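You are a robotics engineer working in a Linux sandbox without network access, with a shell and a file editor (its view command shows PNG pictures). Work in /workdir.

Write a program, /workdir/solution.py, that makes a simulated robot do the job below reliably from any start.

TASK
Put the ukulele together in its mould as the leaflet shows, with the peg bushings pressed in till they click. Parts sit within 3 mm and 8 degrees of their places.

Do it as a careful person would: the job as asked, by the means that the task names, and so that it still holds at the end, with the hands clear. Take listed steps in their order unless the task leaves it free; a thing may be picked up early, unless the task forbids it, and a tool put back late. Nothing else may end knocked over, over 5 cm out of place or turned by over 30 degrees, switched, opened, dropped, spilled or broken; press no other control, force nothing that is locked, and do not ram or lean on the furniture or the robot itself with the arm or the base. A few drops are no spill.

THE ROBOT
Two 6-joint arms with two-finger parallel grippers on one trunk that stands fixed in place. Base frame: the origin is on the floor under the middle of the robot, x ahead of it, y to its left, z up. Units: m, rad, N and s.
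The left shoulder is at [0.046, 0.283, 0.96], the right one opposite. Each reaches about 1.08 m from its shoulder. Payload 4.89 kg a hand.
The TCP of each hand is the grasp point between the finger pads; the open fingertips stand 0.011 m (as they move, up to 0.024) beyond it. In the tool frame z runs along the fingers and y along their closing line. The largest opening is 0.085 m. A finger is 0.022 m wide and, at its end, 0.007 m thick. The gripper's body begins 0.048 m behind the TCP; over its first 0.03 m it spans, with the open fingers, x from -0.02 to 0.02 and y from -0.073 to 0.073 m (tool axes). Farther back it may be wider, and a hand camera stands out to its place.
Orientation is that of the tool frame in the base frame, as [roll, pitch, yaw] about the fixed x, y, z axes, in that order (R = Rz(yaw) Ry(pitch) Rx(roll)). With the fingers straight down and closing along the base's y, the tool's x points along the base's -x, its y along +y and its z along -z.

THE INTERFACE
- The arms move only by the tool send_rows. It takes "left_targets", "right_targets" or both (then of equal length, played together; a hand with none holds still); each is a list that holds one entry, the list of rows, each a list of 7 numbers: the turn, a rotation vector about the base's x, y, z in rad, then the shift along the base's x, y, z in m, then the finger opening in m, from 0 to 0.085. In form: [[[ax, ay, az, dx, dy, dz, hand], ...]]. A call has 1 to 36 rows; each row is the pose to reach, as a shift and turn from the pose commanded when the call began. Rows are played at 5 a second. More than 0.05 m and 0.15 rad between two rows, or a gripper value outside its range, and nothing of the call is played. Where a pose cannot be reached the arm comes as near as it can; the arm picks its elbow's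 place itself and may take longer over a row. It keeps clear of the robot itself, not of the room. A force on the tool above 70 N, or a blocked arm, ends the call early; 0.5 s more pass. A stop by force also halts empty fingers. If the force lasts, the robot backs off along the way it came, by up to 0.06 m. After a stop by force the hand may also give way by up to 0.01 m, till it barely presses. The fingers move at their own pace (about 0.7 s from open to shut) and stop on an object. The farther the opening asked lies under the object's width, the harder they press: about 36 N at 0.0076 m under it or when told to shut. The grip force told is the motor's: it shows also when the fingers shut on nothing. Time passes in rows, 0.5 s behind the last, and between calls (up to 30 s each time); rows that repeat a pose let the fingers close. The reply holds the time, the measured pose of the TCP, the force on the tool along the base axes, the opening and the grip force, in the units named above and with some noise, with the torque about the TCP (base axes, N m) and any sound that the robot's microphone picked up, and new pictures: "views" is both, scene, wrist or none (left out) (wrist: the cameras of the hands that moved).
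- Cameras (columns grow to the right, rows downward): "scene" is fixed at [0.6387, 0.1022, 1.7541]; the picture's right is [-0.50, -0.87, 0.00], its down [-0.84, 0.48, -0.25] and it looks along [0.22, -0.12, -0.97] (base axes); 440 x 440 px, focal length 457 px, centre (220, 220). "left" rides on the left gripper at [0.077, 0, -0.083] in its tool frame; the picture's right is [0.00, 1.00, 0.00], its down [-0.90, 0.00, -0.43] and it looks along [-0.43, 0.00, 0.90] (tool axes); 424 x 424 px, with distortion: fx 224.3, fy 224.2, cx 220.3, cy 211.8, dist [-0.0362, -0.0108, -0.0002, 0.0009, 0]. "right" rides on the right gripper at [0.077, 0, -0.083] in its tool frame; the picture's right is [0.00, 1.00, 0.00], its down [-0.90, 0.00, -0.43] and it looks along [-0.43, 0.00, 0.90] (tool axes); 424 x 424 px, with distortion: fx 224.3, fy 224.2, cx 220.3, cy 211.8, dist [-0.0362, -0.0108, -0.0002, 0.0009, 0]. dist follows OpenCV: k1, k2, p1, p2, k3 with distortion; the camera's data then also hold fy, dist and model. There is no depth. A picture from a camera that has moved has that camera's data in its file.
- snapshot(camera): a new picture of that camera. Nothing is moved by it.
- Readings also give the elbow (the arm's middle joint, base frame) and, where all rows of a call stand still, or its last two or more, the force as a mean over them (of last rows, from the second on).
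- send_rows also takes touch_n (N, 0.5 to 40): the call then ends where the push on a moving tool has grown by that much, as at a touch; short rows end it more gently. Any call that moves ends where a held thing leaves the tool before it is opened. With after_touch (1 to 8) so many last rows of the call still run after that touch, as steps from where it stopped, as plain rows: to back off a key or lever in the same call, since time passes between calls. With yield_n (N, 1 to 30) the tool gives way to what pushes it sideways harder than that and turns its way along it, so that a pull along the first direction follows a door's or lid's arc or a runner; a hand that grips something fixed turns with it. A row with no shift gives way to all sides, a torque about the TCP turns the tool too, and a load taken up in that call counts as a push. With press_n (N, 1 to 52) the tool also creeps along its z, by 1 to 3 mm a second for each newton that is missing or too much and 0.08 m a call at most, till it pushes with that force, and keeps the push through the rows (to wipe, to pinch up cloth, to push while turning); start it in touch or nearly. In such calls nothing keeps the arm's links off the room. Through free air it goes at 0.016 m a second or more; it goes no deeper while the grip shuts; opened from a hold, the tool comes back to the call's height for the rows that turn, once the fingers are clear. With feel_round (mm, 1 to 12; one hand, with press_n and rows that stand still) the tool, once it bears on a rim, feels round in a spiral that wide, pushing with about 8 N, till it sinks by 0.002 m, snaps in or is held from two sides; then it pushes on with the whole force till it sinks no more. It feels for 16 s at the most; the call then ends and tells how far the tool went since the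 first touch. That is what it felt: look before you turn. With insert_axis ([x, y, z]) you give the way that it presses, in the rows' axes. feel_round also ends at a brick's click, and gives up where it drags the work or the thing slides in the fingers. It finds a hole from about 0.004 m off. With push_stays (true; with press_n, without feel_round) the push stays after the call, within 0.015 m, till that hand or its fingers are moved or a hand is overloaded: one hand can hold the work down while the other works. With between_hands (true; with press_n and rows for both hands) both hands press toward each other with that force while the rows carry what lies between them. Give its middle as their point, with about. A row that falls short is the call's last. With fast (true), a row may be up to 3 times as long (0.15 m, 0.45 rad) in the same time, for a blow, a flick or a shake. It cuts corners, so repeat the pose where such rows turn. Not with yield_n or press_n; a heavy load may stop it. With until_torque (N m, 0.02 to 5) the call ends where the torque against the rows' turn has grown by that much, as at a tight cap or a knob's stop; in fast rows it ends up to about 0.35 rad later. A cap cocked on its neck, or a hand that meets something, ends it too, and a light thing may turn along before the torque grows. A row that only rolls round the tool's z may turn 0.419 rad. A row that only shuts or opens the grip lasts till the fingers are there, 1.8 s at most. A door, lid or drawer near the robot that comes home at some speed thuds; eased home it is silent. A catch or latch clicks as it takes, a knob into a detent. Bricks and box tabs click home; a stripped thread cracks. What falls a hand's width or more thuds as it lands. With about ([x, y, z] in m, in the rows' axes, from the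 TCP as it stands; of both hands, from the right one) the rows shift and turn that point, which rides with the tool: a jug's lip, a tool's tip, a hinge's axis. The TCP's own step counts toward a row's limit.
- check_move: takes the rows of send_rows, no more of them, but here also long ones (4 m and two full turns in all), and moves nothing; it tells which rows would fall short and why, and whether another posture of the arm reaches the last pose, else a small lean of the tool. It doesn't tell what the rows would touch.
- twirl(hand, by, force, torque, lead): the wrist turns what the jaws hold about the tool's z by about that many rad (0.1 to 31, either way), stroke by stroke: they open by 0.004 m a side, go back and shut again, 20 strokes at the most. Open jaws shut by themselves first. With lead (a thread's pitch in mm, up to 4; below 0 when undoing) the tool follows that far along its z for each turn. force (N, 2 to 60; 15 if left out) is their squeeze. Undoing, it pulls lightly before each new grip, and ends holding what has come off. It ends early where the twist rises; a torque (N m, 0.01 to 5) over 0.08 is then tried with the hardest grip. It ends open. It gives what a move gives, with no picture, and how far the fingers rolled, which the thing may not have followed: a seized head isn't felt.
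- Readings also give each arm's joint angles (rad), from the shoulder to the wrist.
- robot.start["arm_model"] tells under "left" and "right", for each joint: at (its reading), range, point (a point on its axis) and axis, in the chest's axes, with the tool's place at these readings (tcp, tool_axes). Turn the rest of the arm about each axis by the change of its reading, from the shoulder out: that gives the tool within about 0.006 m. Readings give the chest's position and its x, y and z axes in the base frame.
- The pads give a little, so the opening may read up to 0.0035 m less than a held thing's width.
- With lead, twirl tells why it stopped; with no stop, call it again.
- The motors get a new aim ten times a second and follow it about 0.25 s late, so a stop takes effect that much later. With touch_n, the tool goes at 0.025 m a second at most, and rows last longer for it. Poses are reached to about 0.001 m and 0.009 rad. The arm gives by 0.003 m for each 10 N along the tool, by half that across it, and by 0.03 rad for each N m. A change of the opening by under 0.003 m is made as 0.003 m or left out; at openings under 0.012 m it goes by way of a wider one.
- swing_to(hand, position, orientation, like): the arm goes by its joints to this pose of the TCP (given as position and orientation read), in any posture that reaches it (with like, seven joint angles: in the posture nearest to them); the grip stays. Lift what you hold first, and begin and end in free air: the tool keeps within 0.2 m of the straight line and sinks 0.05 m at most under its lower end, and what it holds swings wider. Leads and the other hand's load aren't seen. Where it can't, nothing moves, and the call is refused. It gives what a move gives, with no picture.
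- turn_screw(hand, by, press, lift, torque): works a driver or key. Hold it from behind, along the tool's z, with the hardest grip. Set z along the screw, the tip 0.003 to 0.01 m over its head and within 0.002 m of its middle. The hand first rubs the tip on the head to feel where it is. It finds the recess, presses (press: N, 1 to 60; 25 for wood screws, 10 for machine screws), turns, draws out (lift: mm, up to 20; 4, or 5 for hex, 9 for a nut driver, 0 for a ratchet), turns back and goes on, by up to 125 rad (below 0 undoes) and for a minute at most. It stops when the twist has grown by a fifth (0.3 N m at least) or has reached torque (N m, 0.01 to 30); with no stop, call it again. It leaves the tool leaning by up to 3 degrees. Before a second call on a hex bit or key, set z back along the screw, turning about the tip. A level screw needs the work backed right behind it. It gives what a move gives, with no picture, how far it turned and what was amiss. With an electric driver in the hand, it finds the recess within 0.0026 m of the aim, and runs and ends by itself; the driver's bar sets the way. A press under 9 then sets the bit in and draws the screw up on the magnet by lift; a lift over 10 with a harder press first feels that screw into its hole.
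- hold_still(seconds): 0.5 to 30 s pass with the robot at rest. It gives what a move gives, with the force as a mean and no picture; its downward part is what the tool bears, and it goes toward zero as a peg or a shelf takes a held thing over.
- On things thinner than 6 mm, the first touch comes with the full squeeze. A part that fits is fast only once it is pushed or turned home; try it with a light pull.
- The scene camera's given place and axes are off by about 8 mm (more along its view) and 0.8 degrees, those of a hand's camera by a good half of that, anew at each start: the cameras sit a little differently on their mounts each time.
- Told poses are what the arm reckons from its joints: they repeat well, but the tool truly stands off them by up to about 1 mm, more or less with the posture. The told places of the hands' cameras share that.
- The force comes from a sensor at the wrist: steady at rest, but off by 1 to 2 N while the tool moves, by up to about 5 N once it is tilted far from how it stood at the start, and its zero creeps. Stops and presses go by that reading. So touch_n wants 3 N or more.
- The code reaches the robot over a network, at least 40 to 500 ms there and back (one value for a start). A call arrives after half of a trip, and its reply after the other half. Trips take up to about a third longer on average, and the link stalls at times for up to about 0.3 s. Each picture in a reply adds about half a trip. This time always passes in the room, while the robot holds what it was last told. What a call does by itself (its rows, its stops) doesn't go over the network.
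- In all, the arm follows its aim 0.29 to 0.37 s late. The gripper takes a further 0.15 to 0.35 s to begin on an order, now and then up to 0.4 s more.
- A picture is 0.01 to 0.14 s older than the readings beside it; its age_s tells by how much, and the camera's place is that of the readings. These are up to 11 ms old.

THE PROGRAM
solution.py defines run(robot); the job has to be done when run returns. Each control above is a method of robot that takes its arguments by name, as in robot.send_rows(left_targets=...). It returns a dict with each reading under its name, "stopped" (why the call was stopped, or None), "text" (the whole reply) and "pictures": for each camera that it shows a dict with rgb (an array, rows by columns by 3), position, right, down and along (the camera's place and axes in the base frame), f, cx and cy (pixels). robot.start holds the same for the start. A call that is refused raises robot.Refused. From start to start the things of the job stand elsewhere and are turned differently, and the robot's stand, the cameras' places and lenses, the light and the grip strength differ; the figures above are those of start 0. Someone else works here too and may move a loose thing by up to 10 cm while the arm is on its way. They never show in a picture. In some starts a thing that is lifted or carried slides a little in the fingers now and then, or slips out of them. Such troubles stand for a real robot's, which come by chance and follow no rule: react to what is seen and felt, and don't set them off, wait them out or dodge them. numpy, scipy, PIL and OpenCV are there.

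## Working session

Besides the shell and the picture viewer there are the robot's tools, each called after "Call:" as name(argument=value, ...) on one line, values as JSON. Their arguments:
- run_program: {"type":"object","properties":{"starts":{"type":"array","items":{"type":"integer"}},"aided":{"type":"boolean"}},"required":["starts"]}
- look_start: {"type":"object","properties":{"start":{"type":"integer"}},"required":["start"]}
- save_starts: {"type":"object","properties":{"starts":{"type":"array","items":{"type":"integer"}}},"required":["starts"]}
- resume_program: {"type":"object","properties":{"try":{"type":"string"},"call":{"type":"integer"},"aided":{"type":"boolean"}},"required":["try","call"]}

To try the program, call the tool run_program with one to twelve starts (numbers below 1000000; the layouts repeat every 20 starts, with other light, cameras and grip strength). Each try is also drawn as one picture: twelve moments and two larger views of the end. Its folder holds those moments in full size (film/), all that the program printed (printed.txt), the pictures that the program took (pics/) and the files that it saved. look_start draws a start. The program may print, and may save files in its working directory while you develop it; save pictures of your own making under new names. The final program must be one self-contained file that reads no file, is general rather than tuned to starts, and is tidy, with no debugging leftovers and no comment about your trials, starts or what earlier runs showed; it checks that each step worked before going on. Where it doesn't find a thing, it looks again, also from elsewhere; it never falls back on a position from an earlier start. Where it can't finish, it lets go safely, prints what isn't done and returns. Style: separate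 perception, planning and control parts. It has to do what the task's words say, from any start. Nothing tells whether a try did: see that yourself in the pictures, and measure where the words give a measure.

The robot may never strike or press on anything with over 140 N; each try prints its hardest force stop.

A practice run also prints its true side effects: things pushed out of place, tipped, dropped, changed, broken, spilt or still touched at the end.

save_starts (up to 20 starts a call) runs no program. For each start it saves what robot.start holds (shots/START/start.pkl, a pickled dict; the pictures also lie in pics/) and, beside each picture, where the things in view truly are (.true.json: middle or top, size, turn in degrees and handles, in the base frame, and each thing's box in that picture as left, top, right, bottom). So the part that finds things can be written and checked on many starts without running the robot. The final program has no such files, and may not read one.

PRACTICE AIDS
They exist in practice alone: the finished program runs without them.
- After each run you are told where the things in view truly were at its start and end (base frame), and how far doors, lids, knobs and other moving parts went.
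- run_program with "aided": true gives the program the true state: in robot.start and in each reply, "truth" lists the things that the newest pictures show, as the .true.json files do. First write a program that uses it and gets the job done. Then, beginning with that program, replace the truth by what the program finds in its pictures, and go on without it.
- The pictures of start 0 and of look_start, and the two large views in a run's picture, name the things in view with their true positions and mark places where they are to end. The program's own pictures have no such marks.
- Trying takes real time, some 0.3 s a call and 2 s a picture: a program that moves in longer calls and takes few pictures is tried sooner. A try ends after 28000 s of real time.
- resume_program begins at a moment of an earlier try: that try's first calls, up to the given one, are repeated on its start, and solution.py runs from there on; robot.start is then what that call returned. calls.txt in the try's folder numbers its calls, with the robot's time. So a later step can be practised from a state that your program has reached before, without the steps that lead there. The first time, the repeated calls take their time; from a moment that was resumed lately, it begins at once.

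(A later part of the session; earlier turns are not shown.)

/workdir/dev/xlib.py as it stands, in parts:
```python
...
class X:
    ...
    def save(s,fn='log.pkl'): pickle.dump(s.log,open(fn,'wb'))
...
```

Call:
run_program(starts=[0], aided=true)

```text
start 0: the program ran to its end; ended at 109 s after 67 calls; force stops 0; side effects: none; picture: runs/004_start0/film.png
truly, at the start (base frame, m): short brace middle [1.025, 0.117, 0.754], turned 1.0 degrees; long brace middle [1.074, 0.113, 0.754], turned 5.0 degrees; soundboard middle [0.757, 0.241, 0.756], turned -90.0 degrees; ukulele neck middle [0.885, 0.194, 0.768], turned -90.0 degrees; fretboard middle [0.701, -0.131, 0.754], turned -90.0 degrees; bridge middle [0.699, 0.05, 0.744], turned 20.0 degrees; tuning peg middle [0.813, 0.055, 0.769], turned -90.0 degrees; tuning peg middle [0.813, 0.013, 0.769], turned -90.0 degrees; tuning peg middle [0.813, -0.029, 0.769], turned -90.0 degrees; tuning peg middle [0.813, -0.071, 0.769], turned -90.0 degrees; string nut middle [0.777, -0.115, 0.756], turned 0.0 degrees; saddle middle [0.777, -0.2, 0.756], turned 0.0 degrees; peg bushing middle [0.813, -0.159, 0.759], turned -90.0 degrees; peg bushing middle [0.801, -0.188, 0.759], turned -88.0 degrees; peg bushing middle [0.813, -0.231, 0.759], turned -90.0 degrees; green plug middle [0.715, -0.308, 0.746], turned 90.0 degrees
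truly, at the end (base frame, m): short brace middle [1.025, 0.117, 0.754], turned 1.0 degrees; long brace middle [1.074, 0.113, 0.754], turned 5.0 degrees; soundboard middle [0.757, 0.241, 0.756], turned -90.0 degrees; ukulele neck middle [0.885, 0.194, 0.768], turned -90.0 degrees; fretboard middle [0.701, -0.131, 0.754], turned -90.0 degrees; bridge middle [0.699, 0.05, 0.744], turned 20.0 degrees; tuning peg middle [0.813, 0.055, 0.769], turned -90.0 degrees; bridge pin middle [0.777, 0.06, 0.759], turned -90.0 degrees; tuning peg middle [0.813, 0.013, 0.769], turned -90.0 degrees; bridge pin middle [0.777, 0.026, 0.759], turned -90.0 degrees; tuning peg middle [0.813, -0.029, 0.769], turned -90.0 degrees; bridge pin middle [0.777, -0.008, 0.759], turned -90.0 degrees; tuning peg middle [0.813, -0.071, 0.769], turned -90.0 degrees; bridge pin middle [0.777, -0.042, 0.759], turned -90.0 degrees; string nut middle [0.777, -0.115, 0.756], turned 0.0 degrees; saddle middle [0.777, -0.2, 0.756], turned 0.0 degrees
sb0 [0.748 0.24  0.853] [-0.0003  0.      0.0005]
head0 [0.882 0.29  0.842] [ 0.0001  0.0006 -0.0002]
heel0 [0.882 0.08  0.842] [ 0.     -0.001  -0.0002]
neckside [0.804 0.19  0.855] [-0.0009  0.0012  0.0007]
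pegs0 [0.792 0.    0.822] [ 0.0005 -0.0006 -0.001 ]
bridge0 [0.717 0.05  0.788] [0.0002 0.0002 0.0005]
nest0 [0.946 0.2   0.839] [-0.0001 -0.0003  0.0002]
block0 [0.921 0.014 0.868] [ 0.0005 -0.0001 -0.0005]
heel1 [0.872 0.055 0.858] [-0.0004 -0.0007  0.0006]
nest1 [0.941 0.199 0.838] [0.0001 0.0007 0.0001]
too low nest2 0.8016415116707033
rest2 [0.928 0.108 0.832] [-0.0001  0.0002 -0.    ]
block2 [0.925 0.012 0.85 ] [-0.0003 -0.     -0.0007]
braces2 [0.993 0.135 0.835] [ 0.0006  0.     -0.0001]
heel2 [0.852 0.077 0.842] [-0.0001 -0.0005  0.0001]
head2 [0.852 0.278 0.842] [-0.0002  0.0005  0.0006]
sb2 [0.724 0.245 0.867] [-0.0001  0.     -0.0005]
too low pegs2 0.8032480127257345
too low bridge2 0.7584301239464818
heel3 [0.875 0.068 0.849] [-0.      0.     -0.0004]
block3 [0.931 0.016 0.862] [-0.0002 -0.0009  0.0002]
nest3 [0.94  0.203 0.847] [0.0001 0.0014 0.0007]
fret0 [ 0.7   -0.13   0.835] [ 0.0001 -0.0002 -0.0002]
bush0 [ 0.803 -0.16   0.809] [-0.0005 -0.0005  0.0006]
body0 [ 0.905 -0.13   0.893] [ 0.      0.0005 -0.0006]
body1 [ 0.926 -0.147  0.899] [ 0.0005 -0.0002 -0.0003]
body2 [ 0.929 -0.133  0.902] [-0.0002  0.0006  0.0002]
body2b [ 0.928 -0.188  0.852] [-0.0001 -0.0005  0.0004]
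body2c [ 0.928 -0.068  0.852] [ 0.0003 -0.0004 -0.0004]
bush2 [ 0.767 -0.165  0.797] [-0.0001  0.      0.0003]
too low pegs3 0.7982480127257344
fret2 [ 0.668 -0.139  0.827] [-0.0003 -0.0001 -0.0008]
body3 [ 0.917 -0.113  0.899] [0.0003 0.0004 0.0003]
bush3 [ 0.801 -0.144  0.826] [ 0.0005 -0.0003 -0.0003]
```

```bash
cd /workdir/dev && cat > show.py <<'EOF'
import sys,pickle,numpy as np
from PIL import Image,ImageDraw
def sheet(ims,names,out,size=660,cols=2):
    rows=(len(ims)+cols-1)//cols
    M=Image.new('RGB',(size*cols,size*rows))
    for i,(im,n) in enumerate(zip(ims,names)):
        im=Image.fromarray(im).resize((size,size),Image.LANCZOS); ImageDraw.Draw(im).text((4,4),n,fill=(255,255,0),font_size=16)
        M.paste(im,((i%cols)*size,(i//cols)*size))
    M.save(out)
if __name__=='__main__':
    L={e['name']:e for e in pickle.load(open(sys.argv[1],'rb'))}
    ns=sys.argv[3:]
    sheet([np.ascontiguousarray(L[n]['pic']['rgb']) for n in ns],ns,'/workdir/v/'+sys.argv[2]+'.png')
EOF
F=../runs/004_start0/log.pkl
python3 show.py $F a head0 heel0 neckside heel1; python3 show.py $F b nest0 nest1 block0 block2;  python3 show.py $F c pegs0 bridge0 bush0 bush3
```

```text
(no output)
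```

View /workdir/v/a.png

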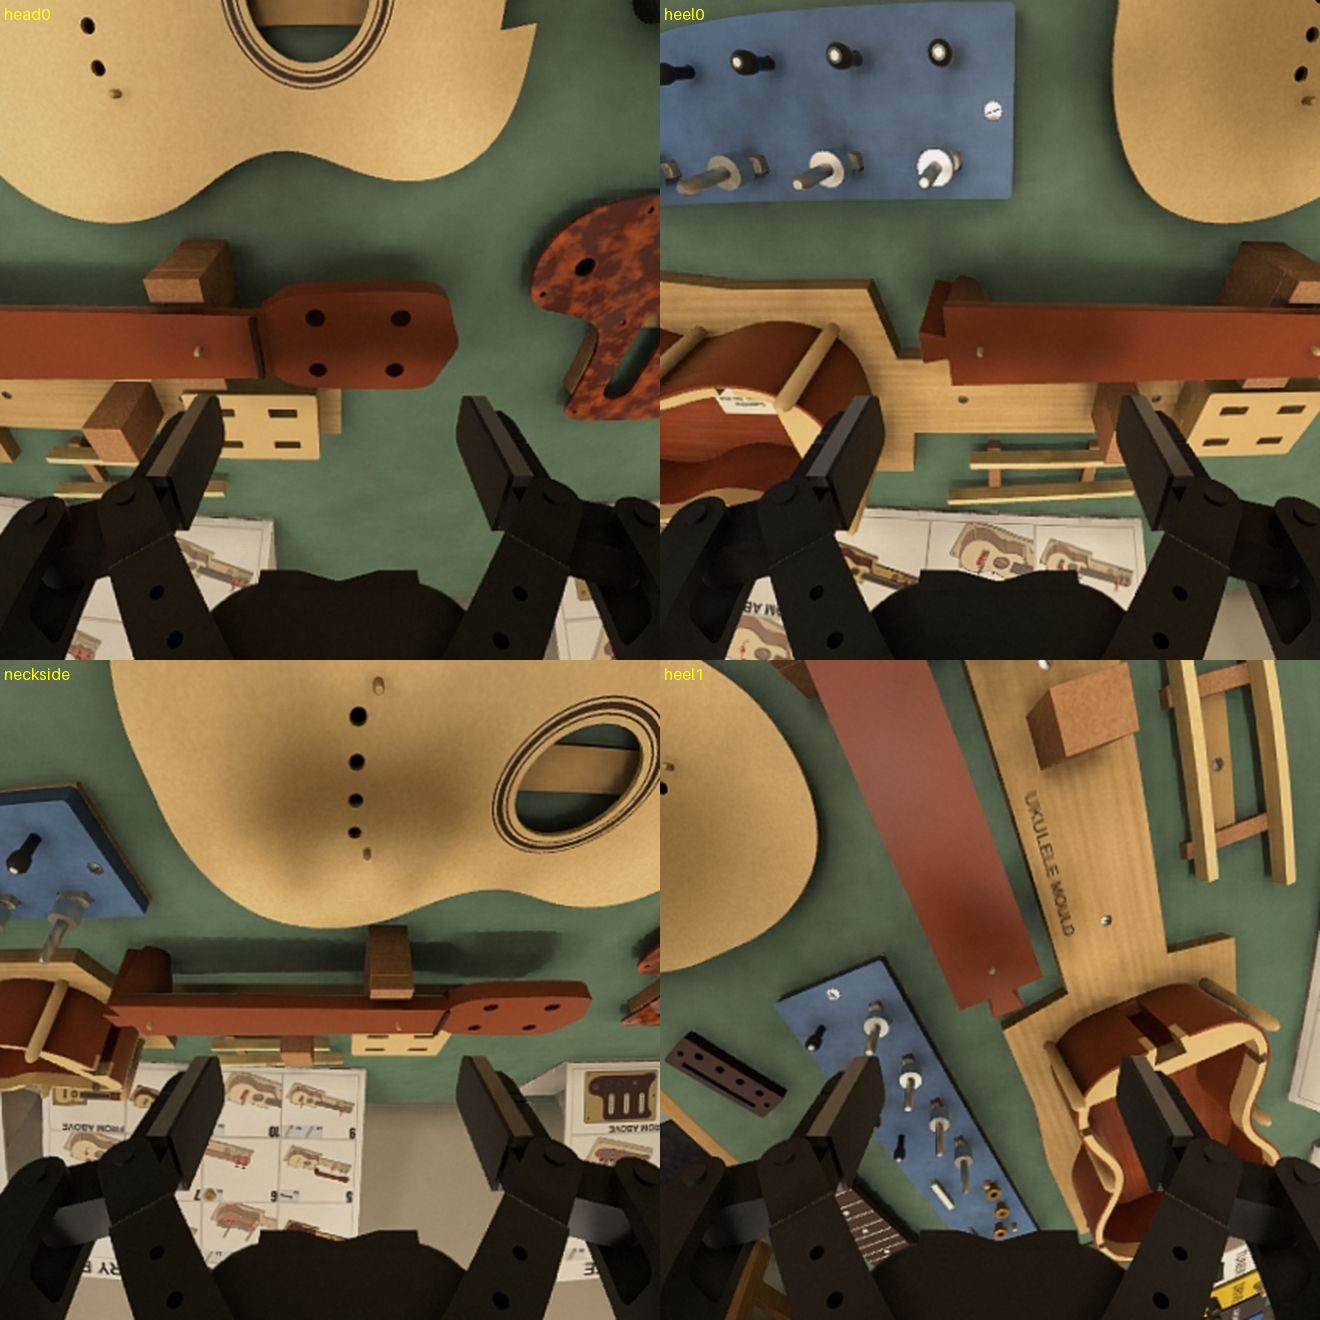

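View /workdir/v/b.png

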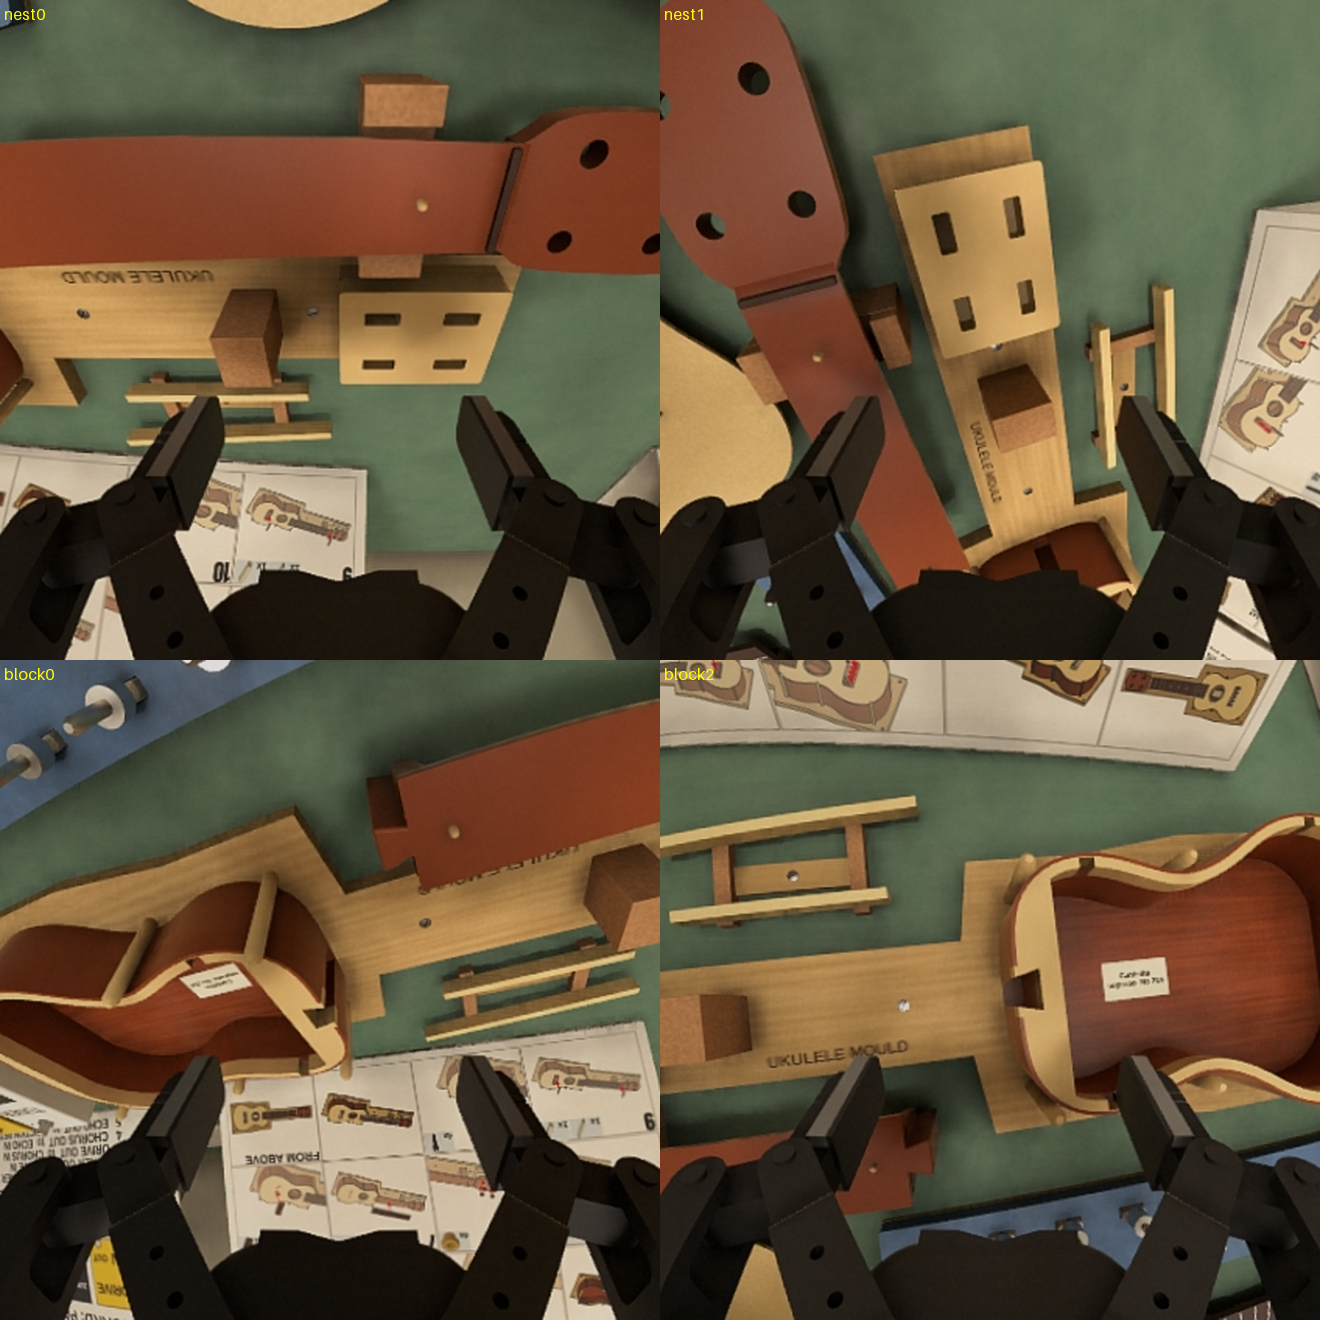

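View /workdir/v/c.png

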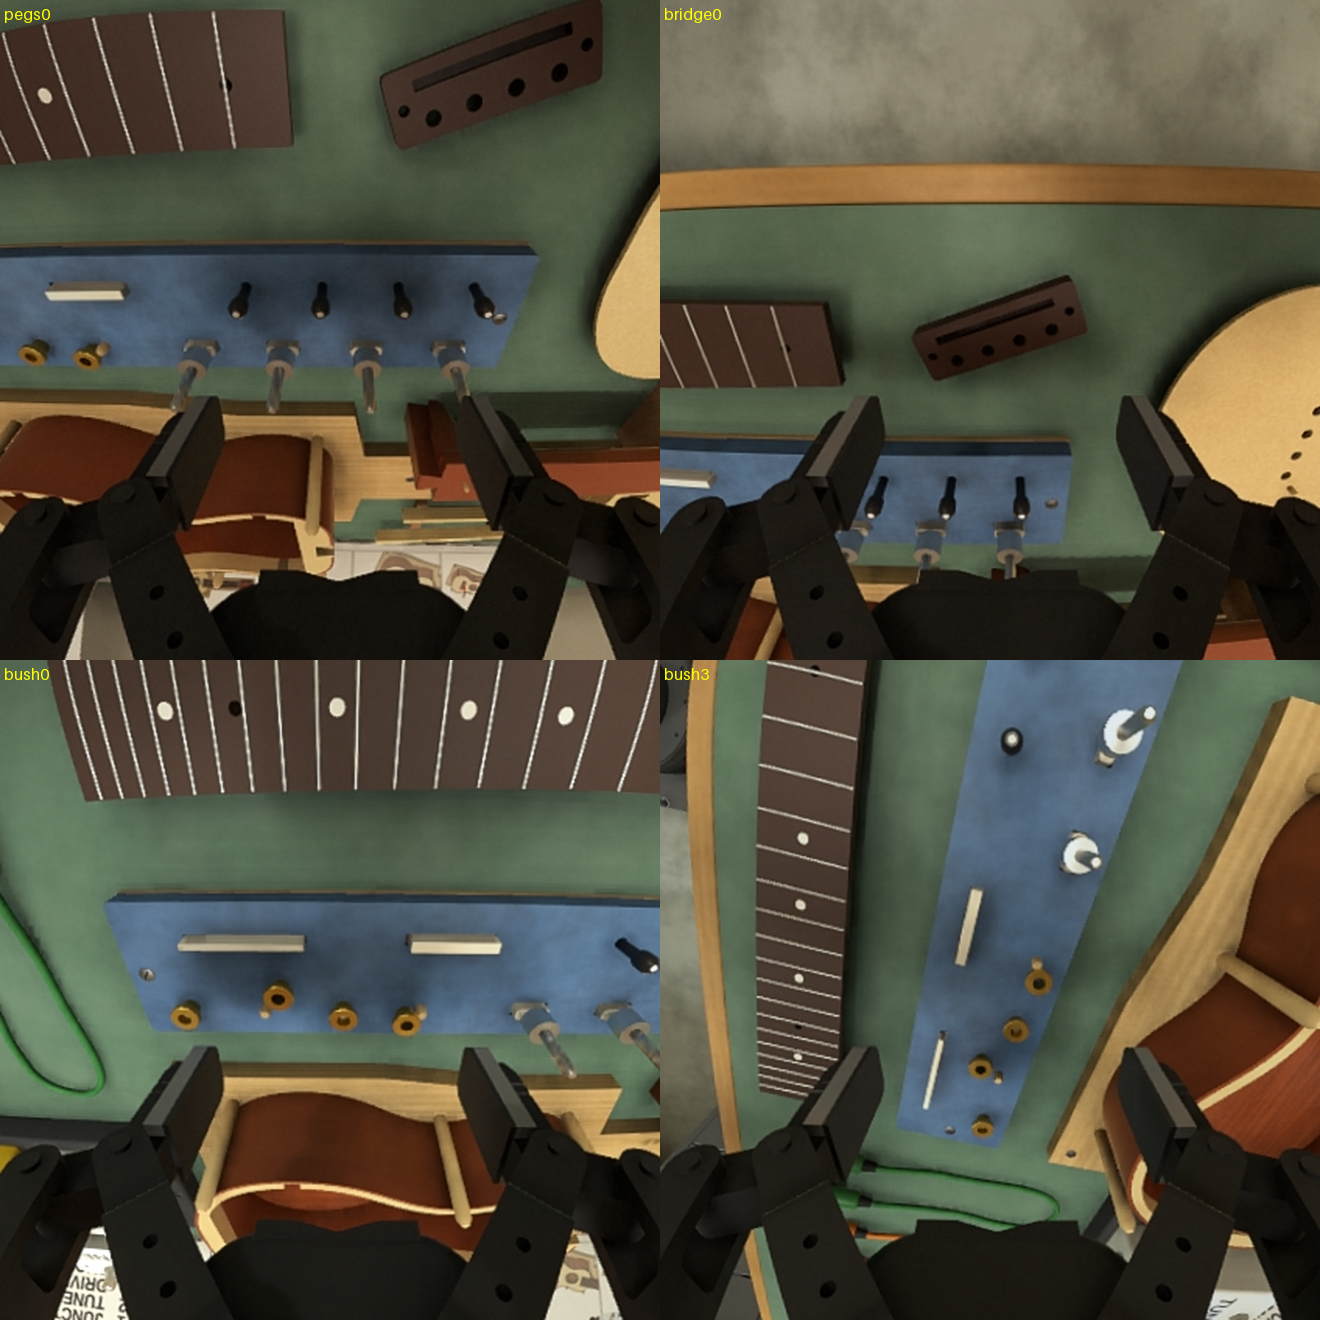

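```bash
cd /workdir/dev; F=../runs/004_start0/log.pkl
python3 show.py $F a body2b body2c body1 block3; python3 show.py $F b sb2 head2 heel3 bush2; python3 - <<'EOF'
import pickle,numpy as np
from PIL import Image
L={e['name']:e for e in pickle.load(open('../runs/004_start0/log.pkl','rb'))}
print(L['head0']['truth'][:3])
im=Image.fromarray(L['block2']['pic']['rgb']).crop((280,0,410,60)).resize((1300,600),Image.LANCZOS)
im2=Image.fromarray(L['nest0']['pic']['rgb']).crop((130,290,240,370)).rotate(180).resize((880,640),Image.LANCZOS)
M=Image.new('RGB',(1300,1240)); M.paste(im,(0,0)); M.paste(im2,(0,600)); M.save('../v/c.png')
EOF
```

```text
[{'name': 'short brace', 'centre': [1.025, 0.117, 0.754], 'size': [0.007, 0.122, 0.012], 'yaw': 1.0, 'tilt': 0, 'foot_top_z': [0.748, 0.759]}, {'name': 'long brace', 'centre': [1.074, 0.113, 0.754], 'size': [0.007, 0.158, 0.012], 'yaw': 5.0, 'tilt': 0, 'foot_top_z': [0.748, 0.76]}, {'name': 'soundboard', 'centre': [0.757, 0.241, 0.756], 'size': [0.24, 0.164, 0.007], 'yaw': -90.0, 'tilt': 0, 'foot_top_z': [0.752, 0.759]}]
```

View /workdir/v/a.png

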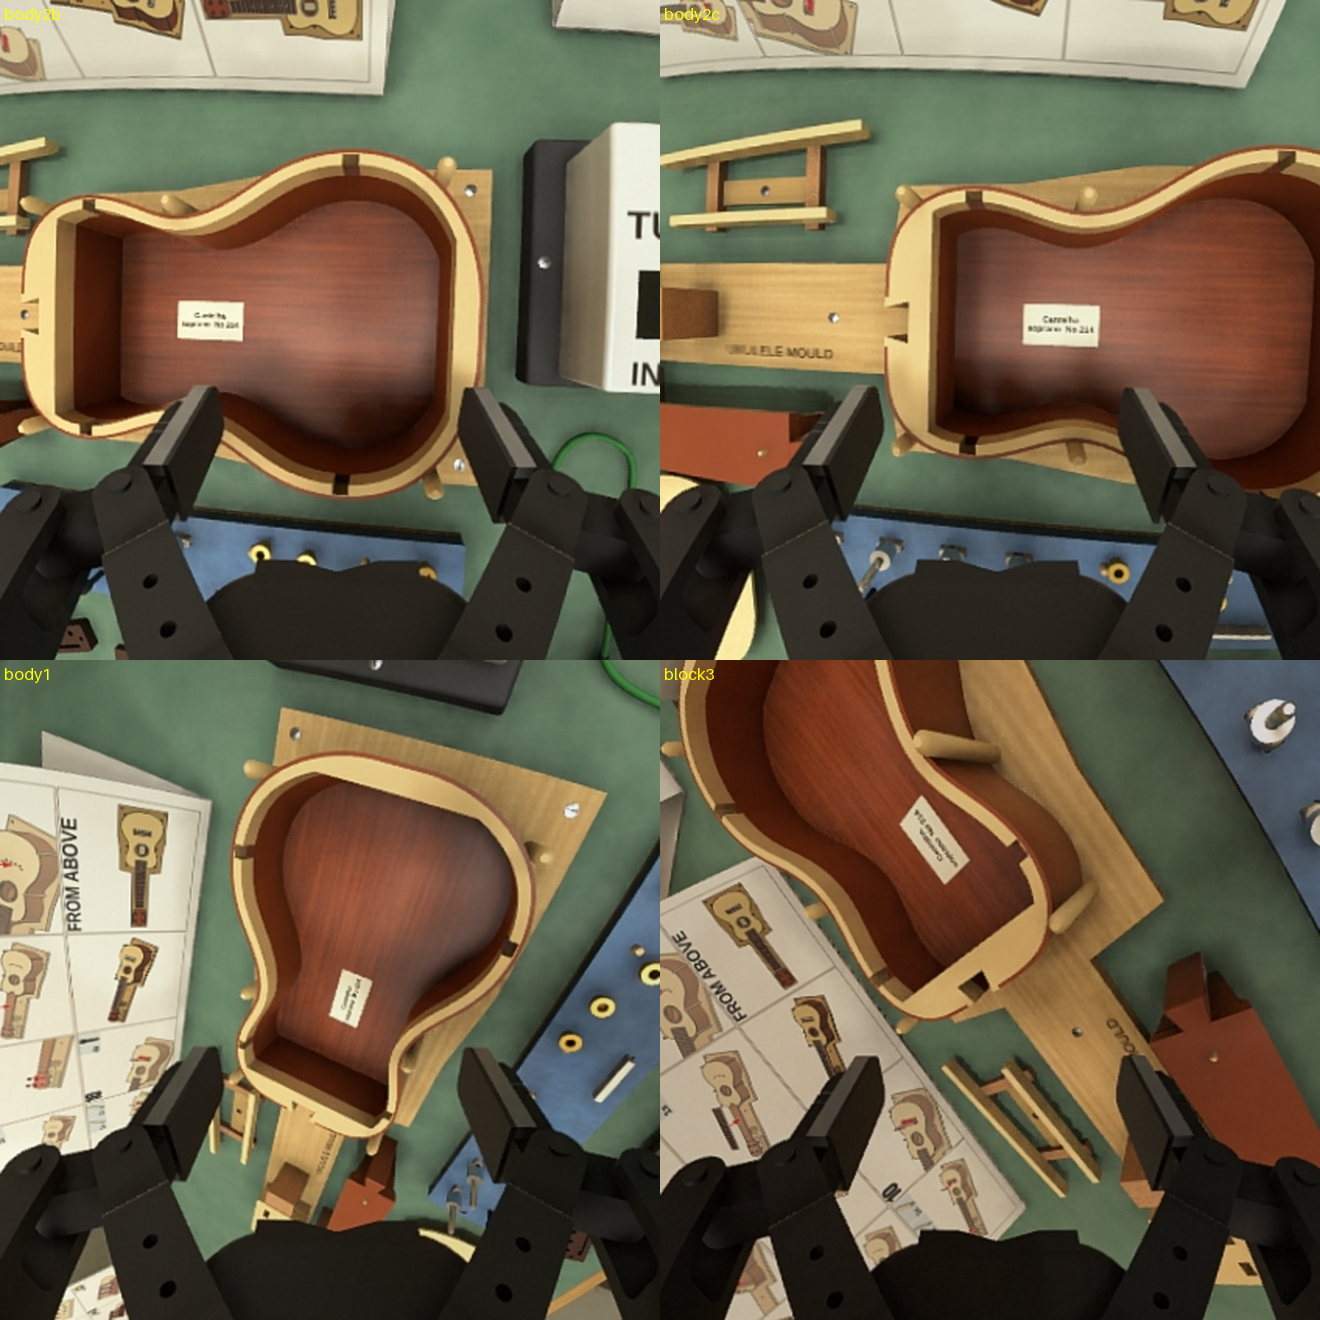

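View /workdir/v/b.png

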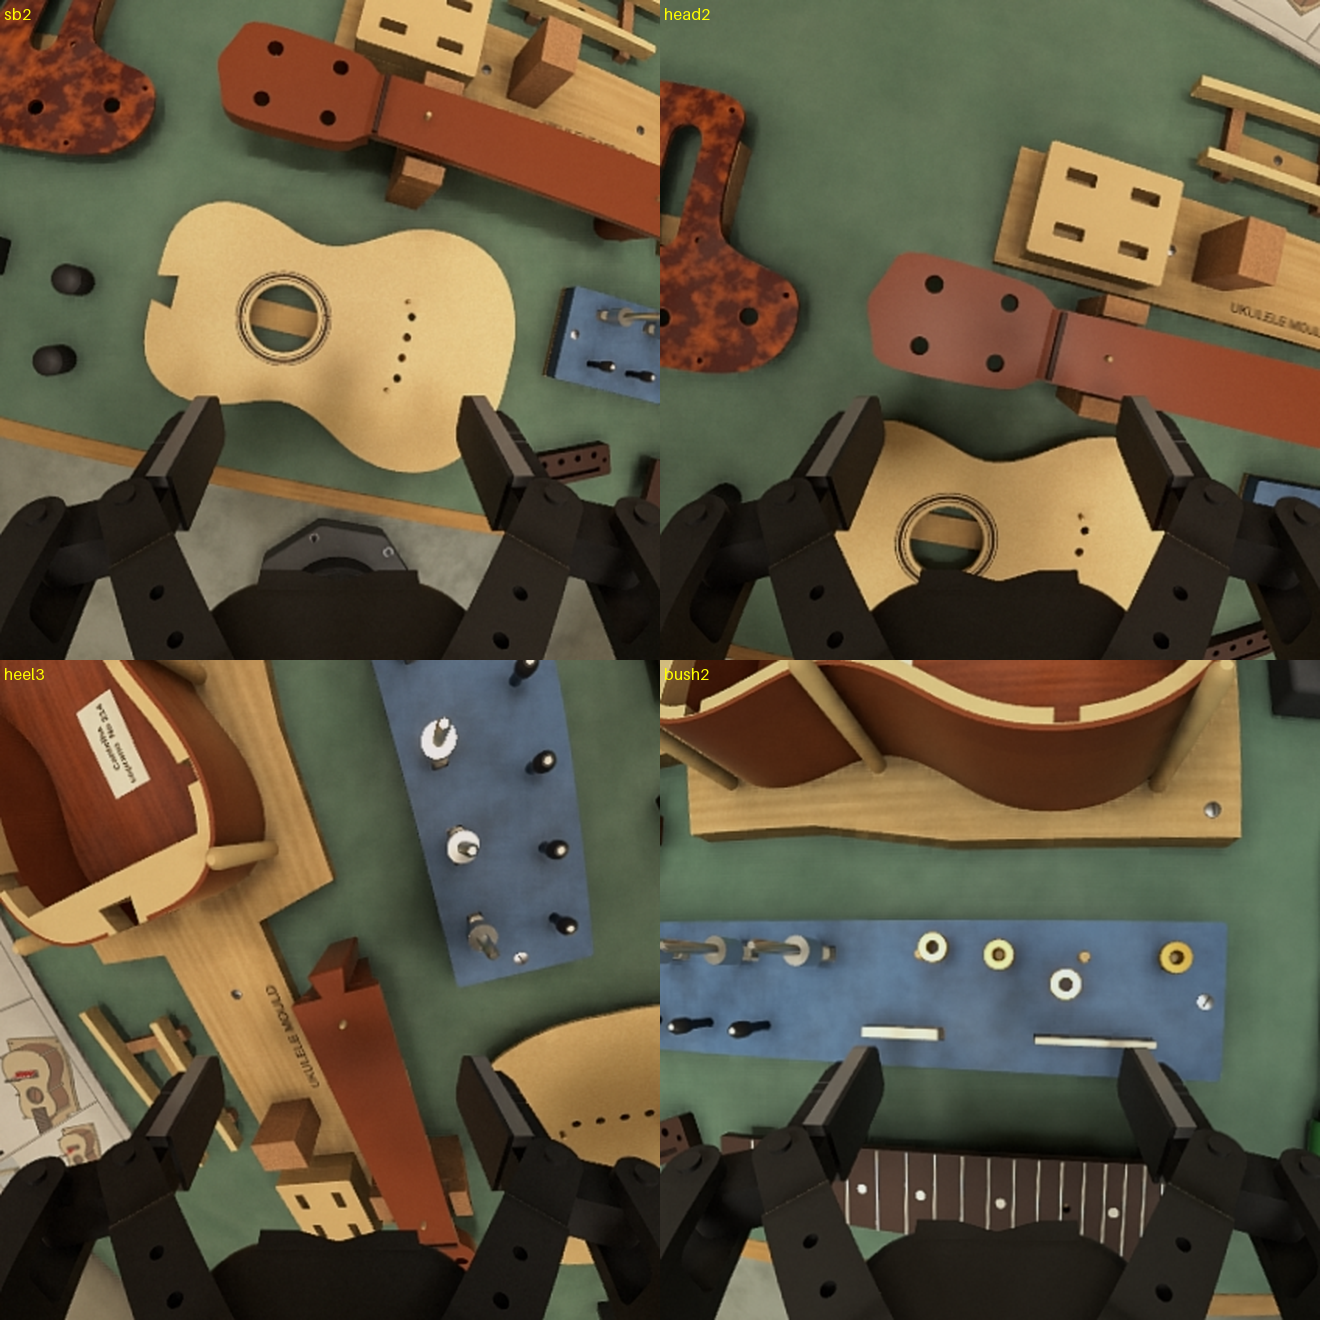

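```bash
cd /workdir/dev; cat > pg.py <<'EOF'
import pickle,numpy as np,cv2
from scipy.spatial.transform import Rotation as Rot
class Cam:
    def __init__(s,pic,c=None,R=None):
        s.img=pic['rgb']; s.c=np.array(pic['position'],float) if c is None else c
        s.R=np.array([pic['right'],pic['down'],pic['along']],float).T if R is None else R
        u,_,v=np.linalg.svd(s.R); s.R=u@v
        s.fx=pic['f']; s.fy=pic.get('fy',pic['f']); s.cx=pic['cx']; s.cy=pic['cy']; s.d=np.array(pic.get('dist',[0]*5),float); s.pic=pic
    def proj(s,P):
        q=(np.asarray(P)-s.c)@s.R; z=np.maximum(q[...,2],1e-4); x=q[...,0]/z; y=q[...,1]/z; r=np.minimum(x*x+y*y,3.0); k1,k2,p1,p2,k3=s.d
        g=1+r*(k1+r*(k2+r*k3))
        return np.stack([s.fx*(x*g+2*p1*x*y+p2*(r+2*x*x))+s.cx,s.fy*(y*g+p1*(r+2*y*y)+2*p2*x*y)+s.cy],-1)
    def ray(s,uv):
        uv=np.asarray(uv,float); K=np.array([[s.fx,0,s.cx],[0,s.fy,s.cy],[0,0,1]])
        n=cv2.undistortPointsIter(uv.reshape(-1,1,2),K,s.d,None,None,(3,30,1e-9)).reshape(uv.shape)
        return np.concatenate([n,np.ones(n.shape[:-1]+(1,))],-1)@s.R.T
    def plane(s,uv,z):
        d=s.ray(uv); return s.c+d*((z-s.c[2])/d[...,2:3])
    def ortho(s,x0,x1,y0,y1,z,res,interp=cv2.INTER_CUBIC):
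        xs=np.arange(x1,x0,-res); ys=np.arange(y1,y0,-res); X,Y=np.meshgrid(xs,ys,indexing='ij')
        P=np.stack([X,Y,z(X,Y) if callable(z) else np.full_like(X,z)],-1); uv=s.proj(P).astype(np.float32)
        return cv2.remap(s.img,uv[...,0],uv[...,1],interp),uv
def grip_mask():
    m=np.ones((424,424),np.uint8)
    cv2.fillPoly(m,[np.array([[0,305],[70,290],[115,243],[150,243],[152,285],[135,355],[290,355],[285,285],[288,243],[325,243],[365,290],[424,305],[424,424],[0,424]])],0)
    return m
EOF
cat > ba.py <<'EOF'
from pg import *
from scipy.optimize import least_squares
import sys
L=pickle.load(open(sys.argv[1],'rb')); C=[Cam(e['pic']) for e in L]; gm=grip_mask()
sift=cv2.SIFT_create(contrastThreshold=0.02); F=[]
for c in C:
    ctr=c.plane([212,190],0.77); res=0.0005
    o,uv=c.ortho(ctr[0]-.2,ctr[0]+.2,ctr[1]-.22,ctr[1]+.22,0.77,res)
    m=cv2.erode(cv2.remap(gm,uv[...,0],uv[...,1],0),np.ones((9,9)))
    k,d=sift.detectAndCompute(cv2.cvtColor(o,cv2.COLOR_RGB2GRAY),m)
    k2=np.array([p.pt for p in k])-0.25; sz=np.array([p.size for p in k])
    P=np.c_[ctr[0]+.2-k2[:,1]*res,ctr[1]+.22-k2[:,0]*res,np.full(len(k),.77)]
    g=sz<16; F.append((c.proj(P)[g],d[g],P[g]))
M=[]
for i in range(len(C)):
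    for j in range(i):
        if np.linalg.norm(C[i].c-C[j].c)>0.22: continue
        for a,b in cv2.BFMatcher().knnMatch(F[i][1],F[j][1],k=2):
            if a.distance<0.7*b.distance and np.linalg.norm(F[i][2][a.queryIdx]-F[j][2][a.trainIdx])<0.05: M.append((i,j,*F[i][0][a.queryIdx],*F[j][0][a.trainIdx]))
M=np.unique(np.array(M),axis=0); I=M[:,0].astype(int); J=M[:,1].astype(int); print(len(M))
hand=np.array([e['hand']=='right' for e in L]).astype(int); n=len(C)
def loc(idx,uv):
    out=np.zeros((len(idx),3))
    for k in set(idx): out[idx==k]=C[k].ray(uv[idx==k])@C[k].R
    return out
ri,rj=loc(I,M[:,2:4]),loc(J,M[:,4:6]); R0=np.array([c.R for c in C]); c0=np.array([c.c for c in C])
def cams(v):
    m=v[:14].reshape(2,7)[hand]; e=v[14:].reshape(n,6)
    return c0+np.einsum('nij,nj->ni',R0,m[:,:3])+e[:,:3], Rot.from_rotvec(e[:,3:]).as_matrix()@R0@Rot.from_rotvec(m[:,3:6]).as_matrix(), m[:,6]
def res(v,free):
    c,R,f=cams(v); s=lambda r,idx: r*np.c_[1+f[idx],1+f[idx],np.ones(len(idx))]
    a=np.einsum('nij,nj->ni',R[I],s(ri,I)); b=np.einsum('nij,nj->ni',R[J],s(rj,J)); nn=np.cross(a,b); nn/=np.linalg.norm(nn,axis=1)[:,None]
    return np.r_[np.sum(nn*(c[I]-c[J]),1)*1e3/0.25,(v[14:].reshape(n,6)/(np.array([3e-4]*3+[1e-3]*3)*free)).ravel()*0.5]
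v=np.zeros(14+6*n)
for fs,free in ((8,.02),(2,.02),(1,.02),(1,1)):
    v=least_squares(res,v,args=(free,),loss='cauchy',f_scale=fs,x_scale=1e-3,max_nfev=25).x
    r=res(v,free)[:len(M)]*.25; print(np.round(v[:14].reshape(2,7)*1e3,2),'median mm',np.median(abs(r)))
print(np.round(v[14:].reshape(n,6).std(0)*1e3,2))
c,R,f=cams(v); pickle.dump({e['name']:(e['pic'],c[k],R[k]) for k,e in enumerate(L)},open('cal0.pkl','wb'))
EOF
time python3 ba.py ../runs/004_start0/log.pkl
```

```text
3207
[[ 1.09 -1.85 -8.95 -1.91  1.43  0.41 -3.93]
 [ 1.51  0.84 -6.4  -9.36 -2.48 -3.87 -1.84]] median mm 0.3594116533498511
[[ 1.18 -1.76 -8.85 -0.85  1.02  0.8  -4.69]
 [ 1.46  0.76 -6.3  -9.07 -2.39 -3.59 -2.56]] median mm 0.32567117754947256
[[ 1.15 -1.65 -8.82 -0.41  1.12  0.75 -4.19]
 [ 1.43  0.73 -6.46 -9.44 -2.36 -3.7  -2.71]] median mm 0.31635965832423324
[[  1.26  -1.08  -9.64  -0.25   1.41   1.16  -6.66]
 [  1.44   0.84  -8.01 -10.33  -2.8   -4.24  -7.73]] median mm 0.2856720061329473
[0.26 0.4  0.32 1.53 1.49 1.27]
real	0m31.764s
user	0m50.721s
sys	0m0.674s
```

```bash
cd /workdir/dev; cat > ov.py <<'EOF'
from pg import *
from PIL import Image,ImageDraw
def load(fn='cal0.pkl'): return {n:Cam(*v) for n,v in pickle.load(open(fn,'rb')).items()}
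def sweep(C,names,roi,zs):
    out=[]
    for z in zs:
        G=[]
        for n in names:
            o=cv2.GaussianBlur(C[n].ortho(*roi,z,0.0002)[0].astype(np.float32),(0,0),2)
            g=np.sqrt((cv2.Sobel(o,-1,1,0)**2+cv2.Sobel(o,-1,0,1)**2).sum(2)); g=np.sqrt(g); g-=g.mean(); G.append(g.ravel()/np.linalg.norm(g))
        G=np.array(G); out.append((G@G.T).mean())
    return round(zs[int(np.argmax(out))],4),round(max(out),2)
def grid(C,n,roi,z,res,step=0.01,gamma=1):
    x0,x1,y0,y1=roi
    o=np.mean([C[k].ortho(*roi,z,res)[0] for k in n.split('+')],0); o=(255*(o/255)**gamma).astype(np.uint8)
    im=Image.fromarray(o); d=ImageDraw.Draw(im)
    xs=np.arange(np.ceil(x0/step),x1/step)*step; ys=np.arange(np.ceil(y0/step),y1/step)*step
    for x in xs:
        d.text((2,(x1-x)/res-5),f'{x*1e3:.0f}',fill=(255,255,0))
        for y in ys:
            u,v=(y1-y)/res,(x1-x)/res; d.line([u-2,v,u+2,v],fill=(0,255,255)); d.line([u,v-2,u,v+2],fill=(0,255,255))
    for y in ys: d.text(((y1-y)/res-8,2),f'{y*1e3:.0f}',fill=(255,255,0))
    d.text((30,14),f'{n} z={z if not callable(z) else ""}',fill=(255,255,255))
    return im
def stack(rows,out):
    W=max(sum(i.width for i in r) for r in rows); H=sum(max(i.height for i in r) for r in rows); M=Image.new('RGB',(W,H)); y=0
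    for r in rows:
        x=0
        for i in r: M.paste(i,(x,y)); x+=i.width
        y+=max(i.height for i in r)
    M.save('/workdir/v/'+out+'.png')
EOF
python3 - <<'EOF'
from ov import *
C=load(); zs=np.arange(0.74,0.83,0.0005)
print('nest',sweep(C,['nest0','nest1','nest3','head2'],(.935,.99,.19,.25),zs))
print('body',sweep(C,['body2b','body2c','body1','body3','body2'],(1.0,1.05,-.22,-.02),zs))
print('head',sweep(C,['head0','head2','sb2'],(.86,.91,.28,.33),zs))
print('neck',sweep(C,['heel0','heel1','heel3','block0'],(.86,.91,.04,.1),zs))
print('sb',sweep(C,['sb0','sb2'],(.7,.8,.17,.33),zs))
print('bridge',sweep(C,['pegs0','bridge0'],(.68,.72,.02,.08),zs))
print('fret',sweep(C,['fret0','fret2','bush3'],(.68,.72,-.2,-.05),zs))
print('base',sweep(C,['block2','block0','nest0','rest2'],(.93,.99,.03,.11),zs))
EOF
```

```text
nest (np.float64(0.7795), np.float32(0.87))
body (np.float64(0.807), np.float32(0.7))
head (np.float64(0.792), np.float32(0.9))
neck (np.float64(0.7945), np.float32(0.76))
sb (np.float64(0.757), np.float32(0.94))
bridge (np.float64(0.752), np.float32(0.85))
fret (np.float64(0.7605), np.float32(0.94))
base (np.float64(0.755), np.float32(0.79))
```

```bash
cd /workdir/dev; python3 - <<'EOF'
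from ov import *
d=pickle.load(open('cal0.pkl','rb'))
d={n:(p,c-np.array([0,0,0.0028]),R) for n,(p,c,R) in d.items()}
pickle.dump(d,open('cal1.pkl','wb'))
C=load('cal1.pkl')
stack([[grid(C,'body2b',(.87,1.06,-.25,.02),.8045,.00021)],[grid(C,'head2',(.925,1.0,.12,.27),.777,.0002,.005*2),grid(C,'block2',(.925,1.0,-.05,.03),.8045,.0002)]],'a')
EOF
```

```text
(no output)
```

View /workdir/v/a.png

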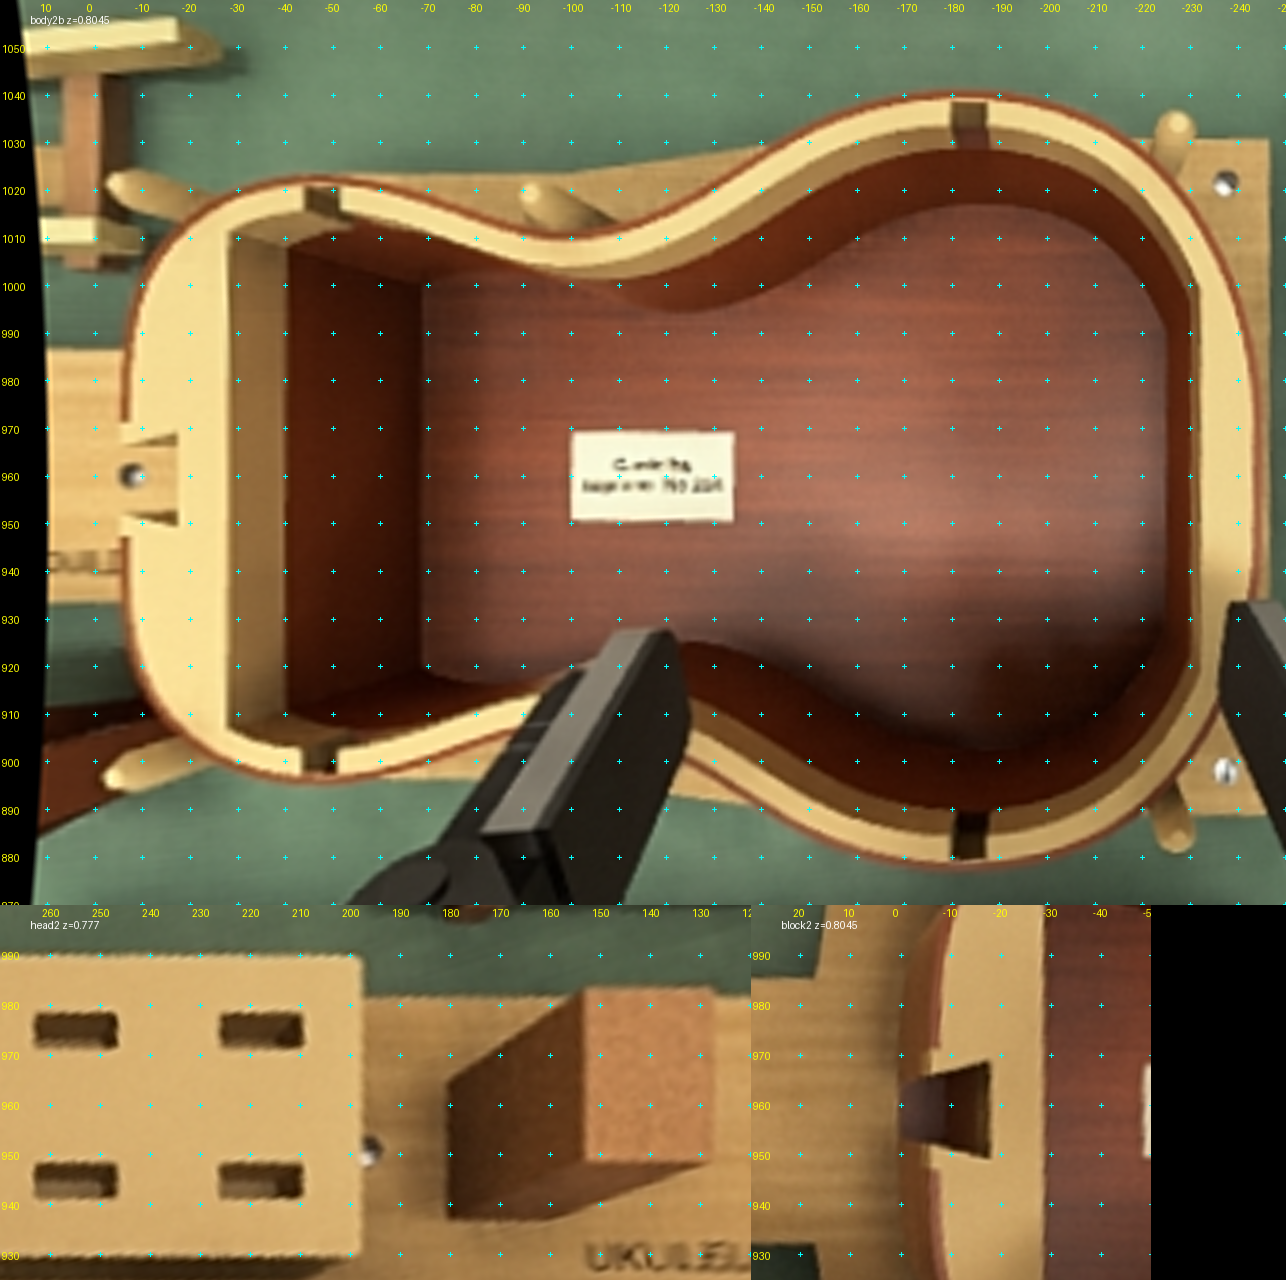

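```bash
cd /workdir/dev; python3 - <<'EOF'
from ov import *
C=load('cal1.pkl')
stack([[grid(C,'head2',(.85,.92,.21,.36),.7895,.00018),grid(C,'heel2',(.85,.92,.03,.11),.793,.00018)],
 [grid(C,'nest0',(.85,.92,.20,.28),.7925,.00018,gamma=.7),grid(C,'pegs0',(.67,.73,.0,.1),.7485,.00012,gamma=.6)],
 [grid(C,'fret0',(.67,.73,-.25,-.01),.7565,.00019,gamma=.7)]],'a')
stack([[grid(C,'sb2',(.67,.845,.11,.37),.7545,.0002)]],'b')
EOF
```

```text
(no output)
```

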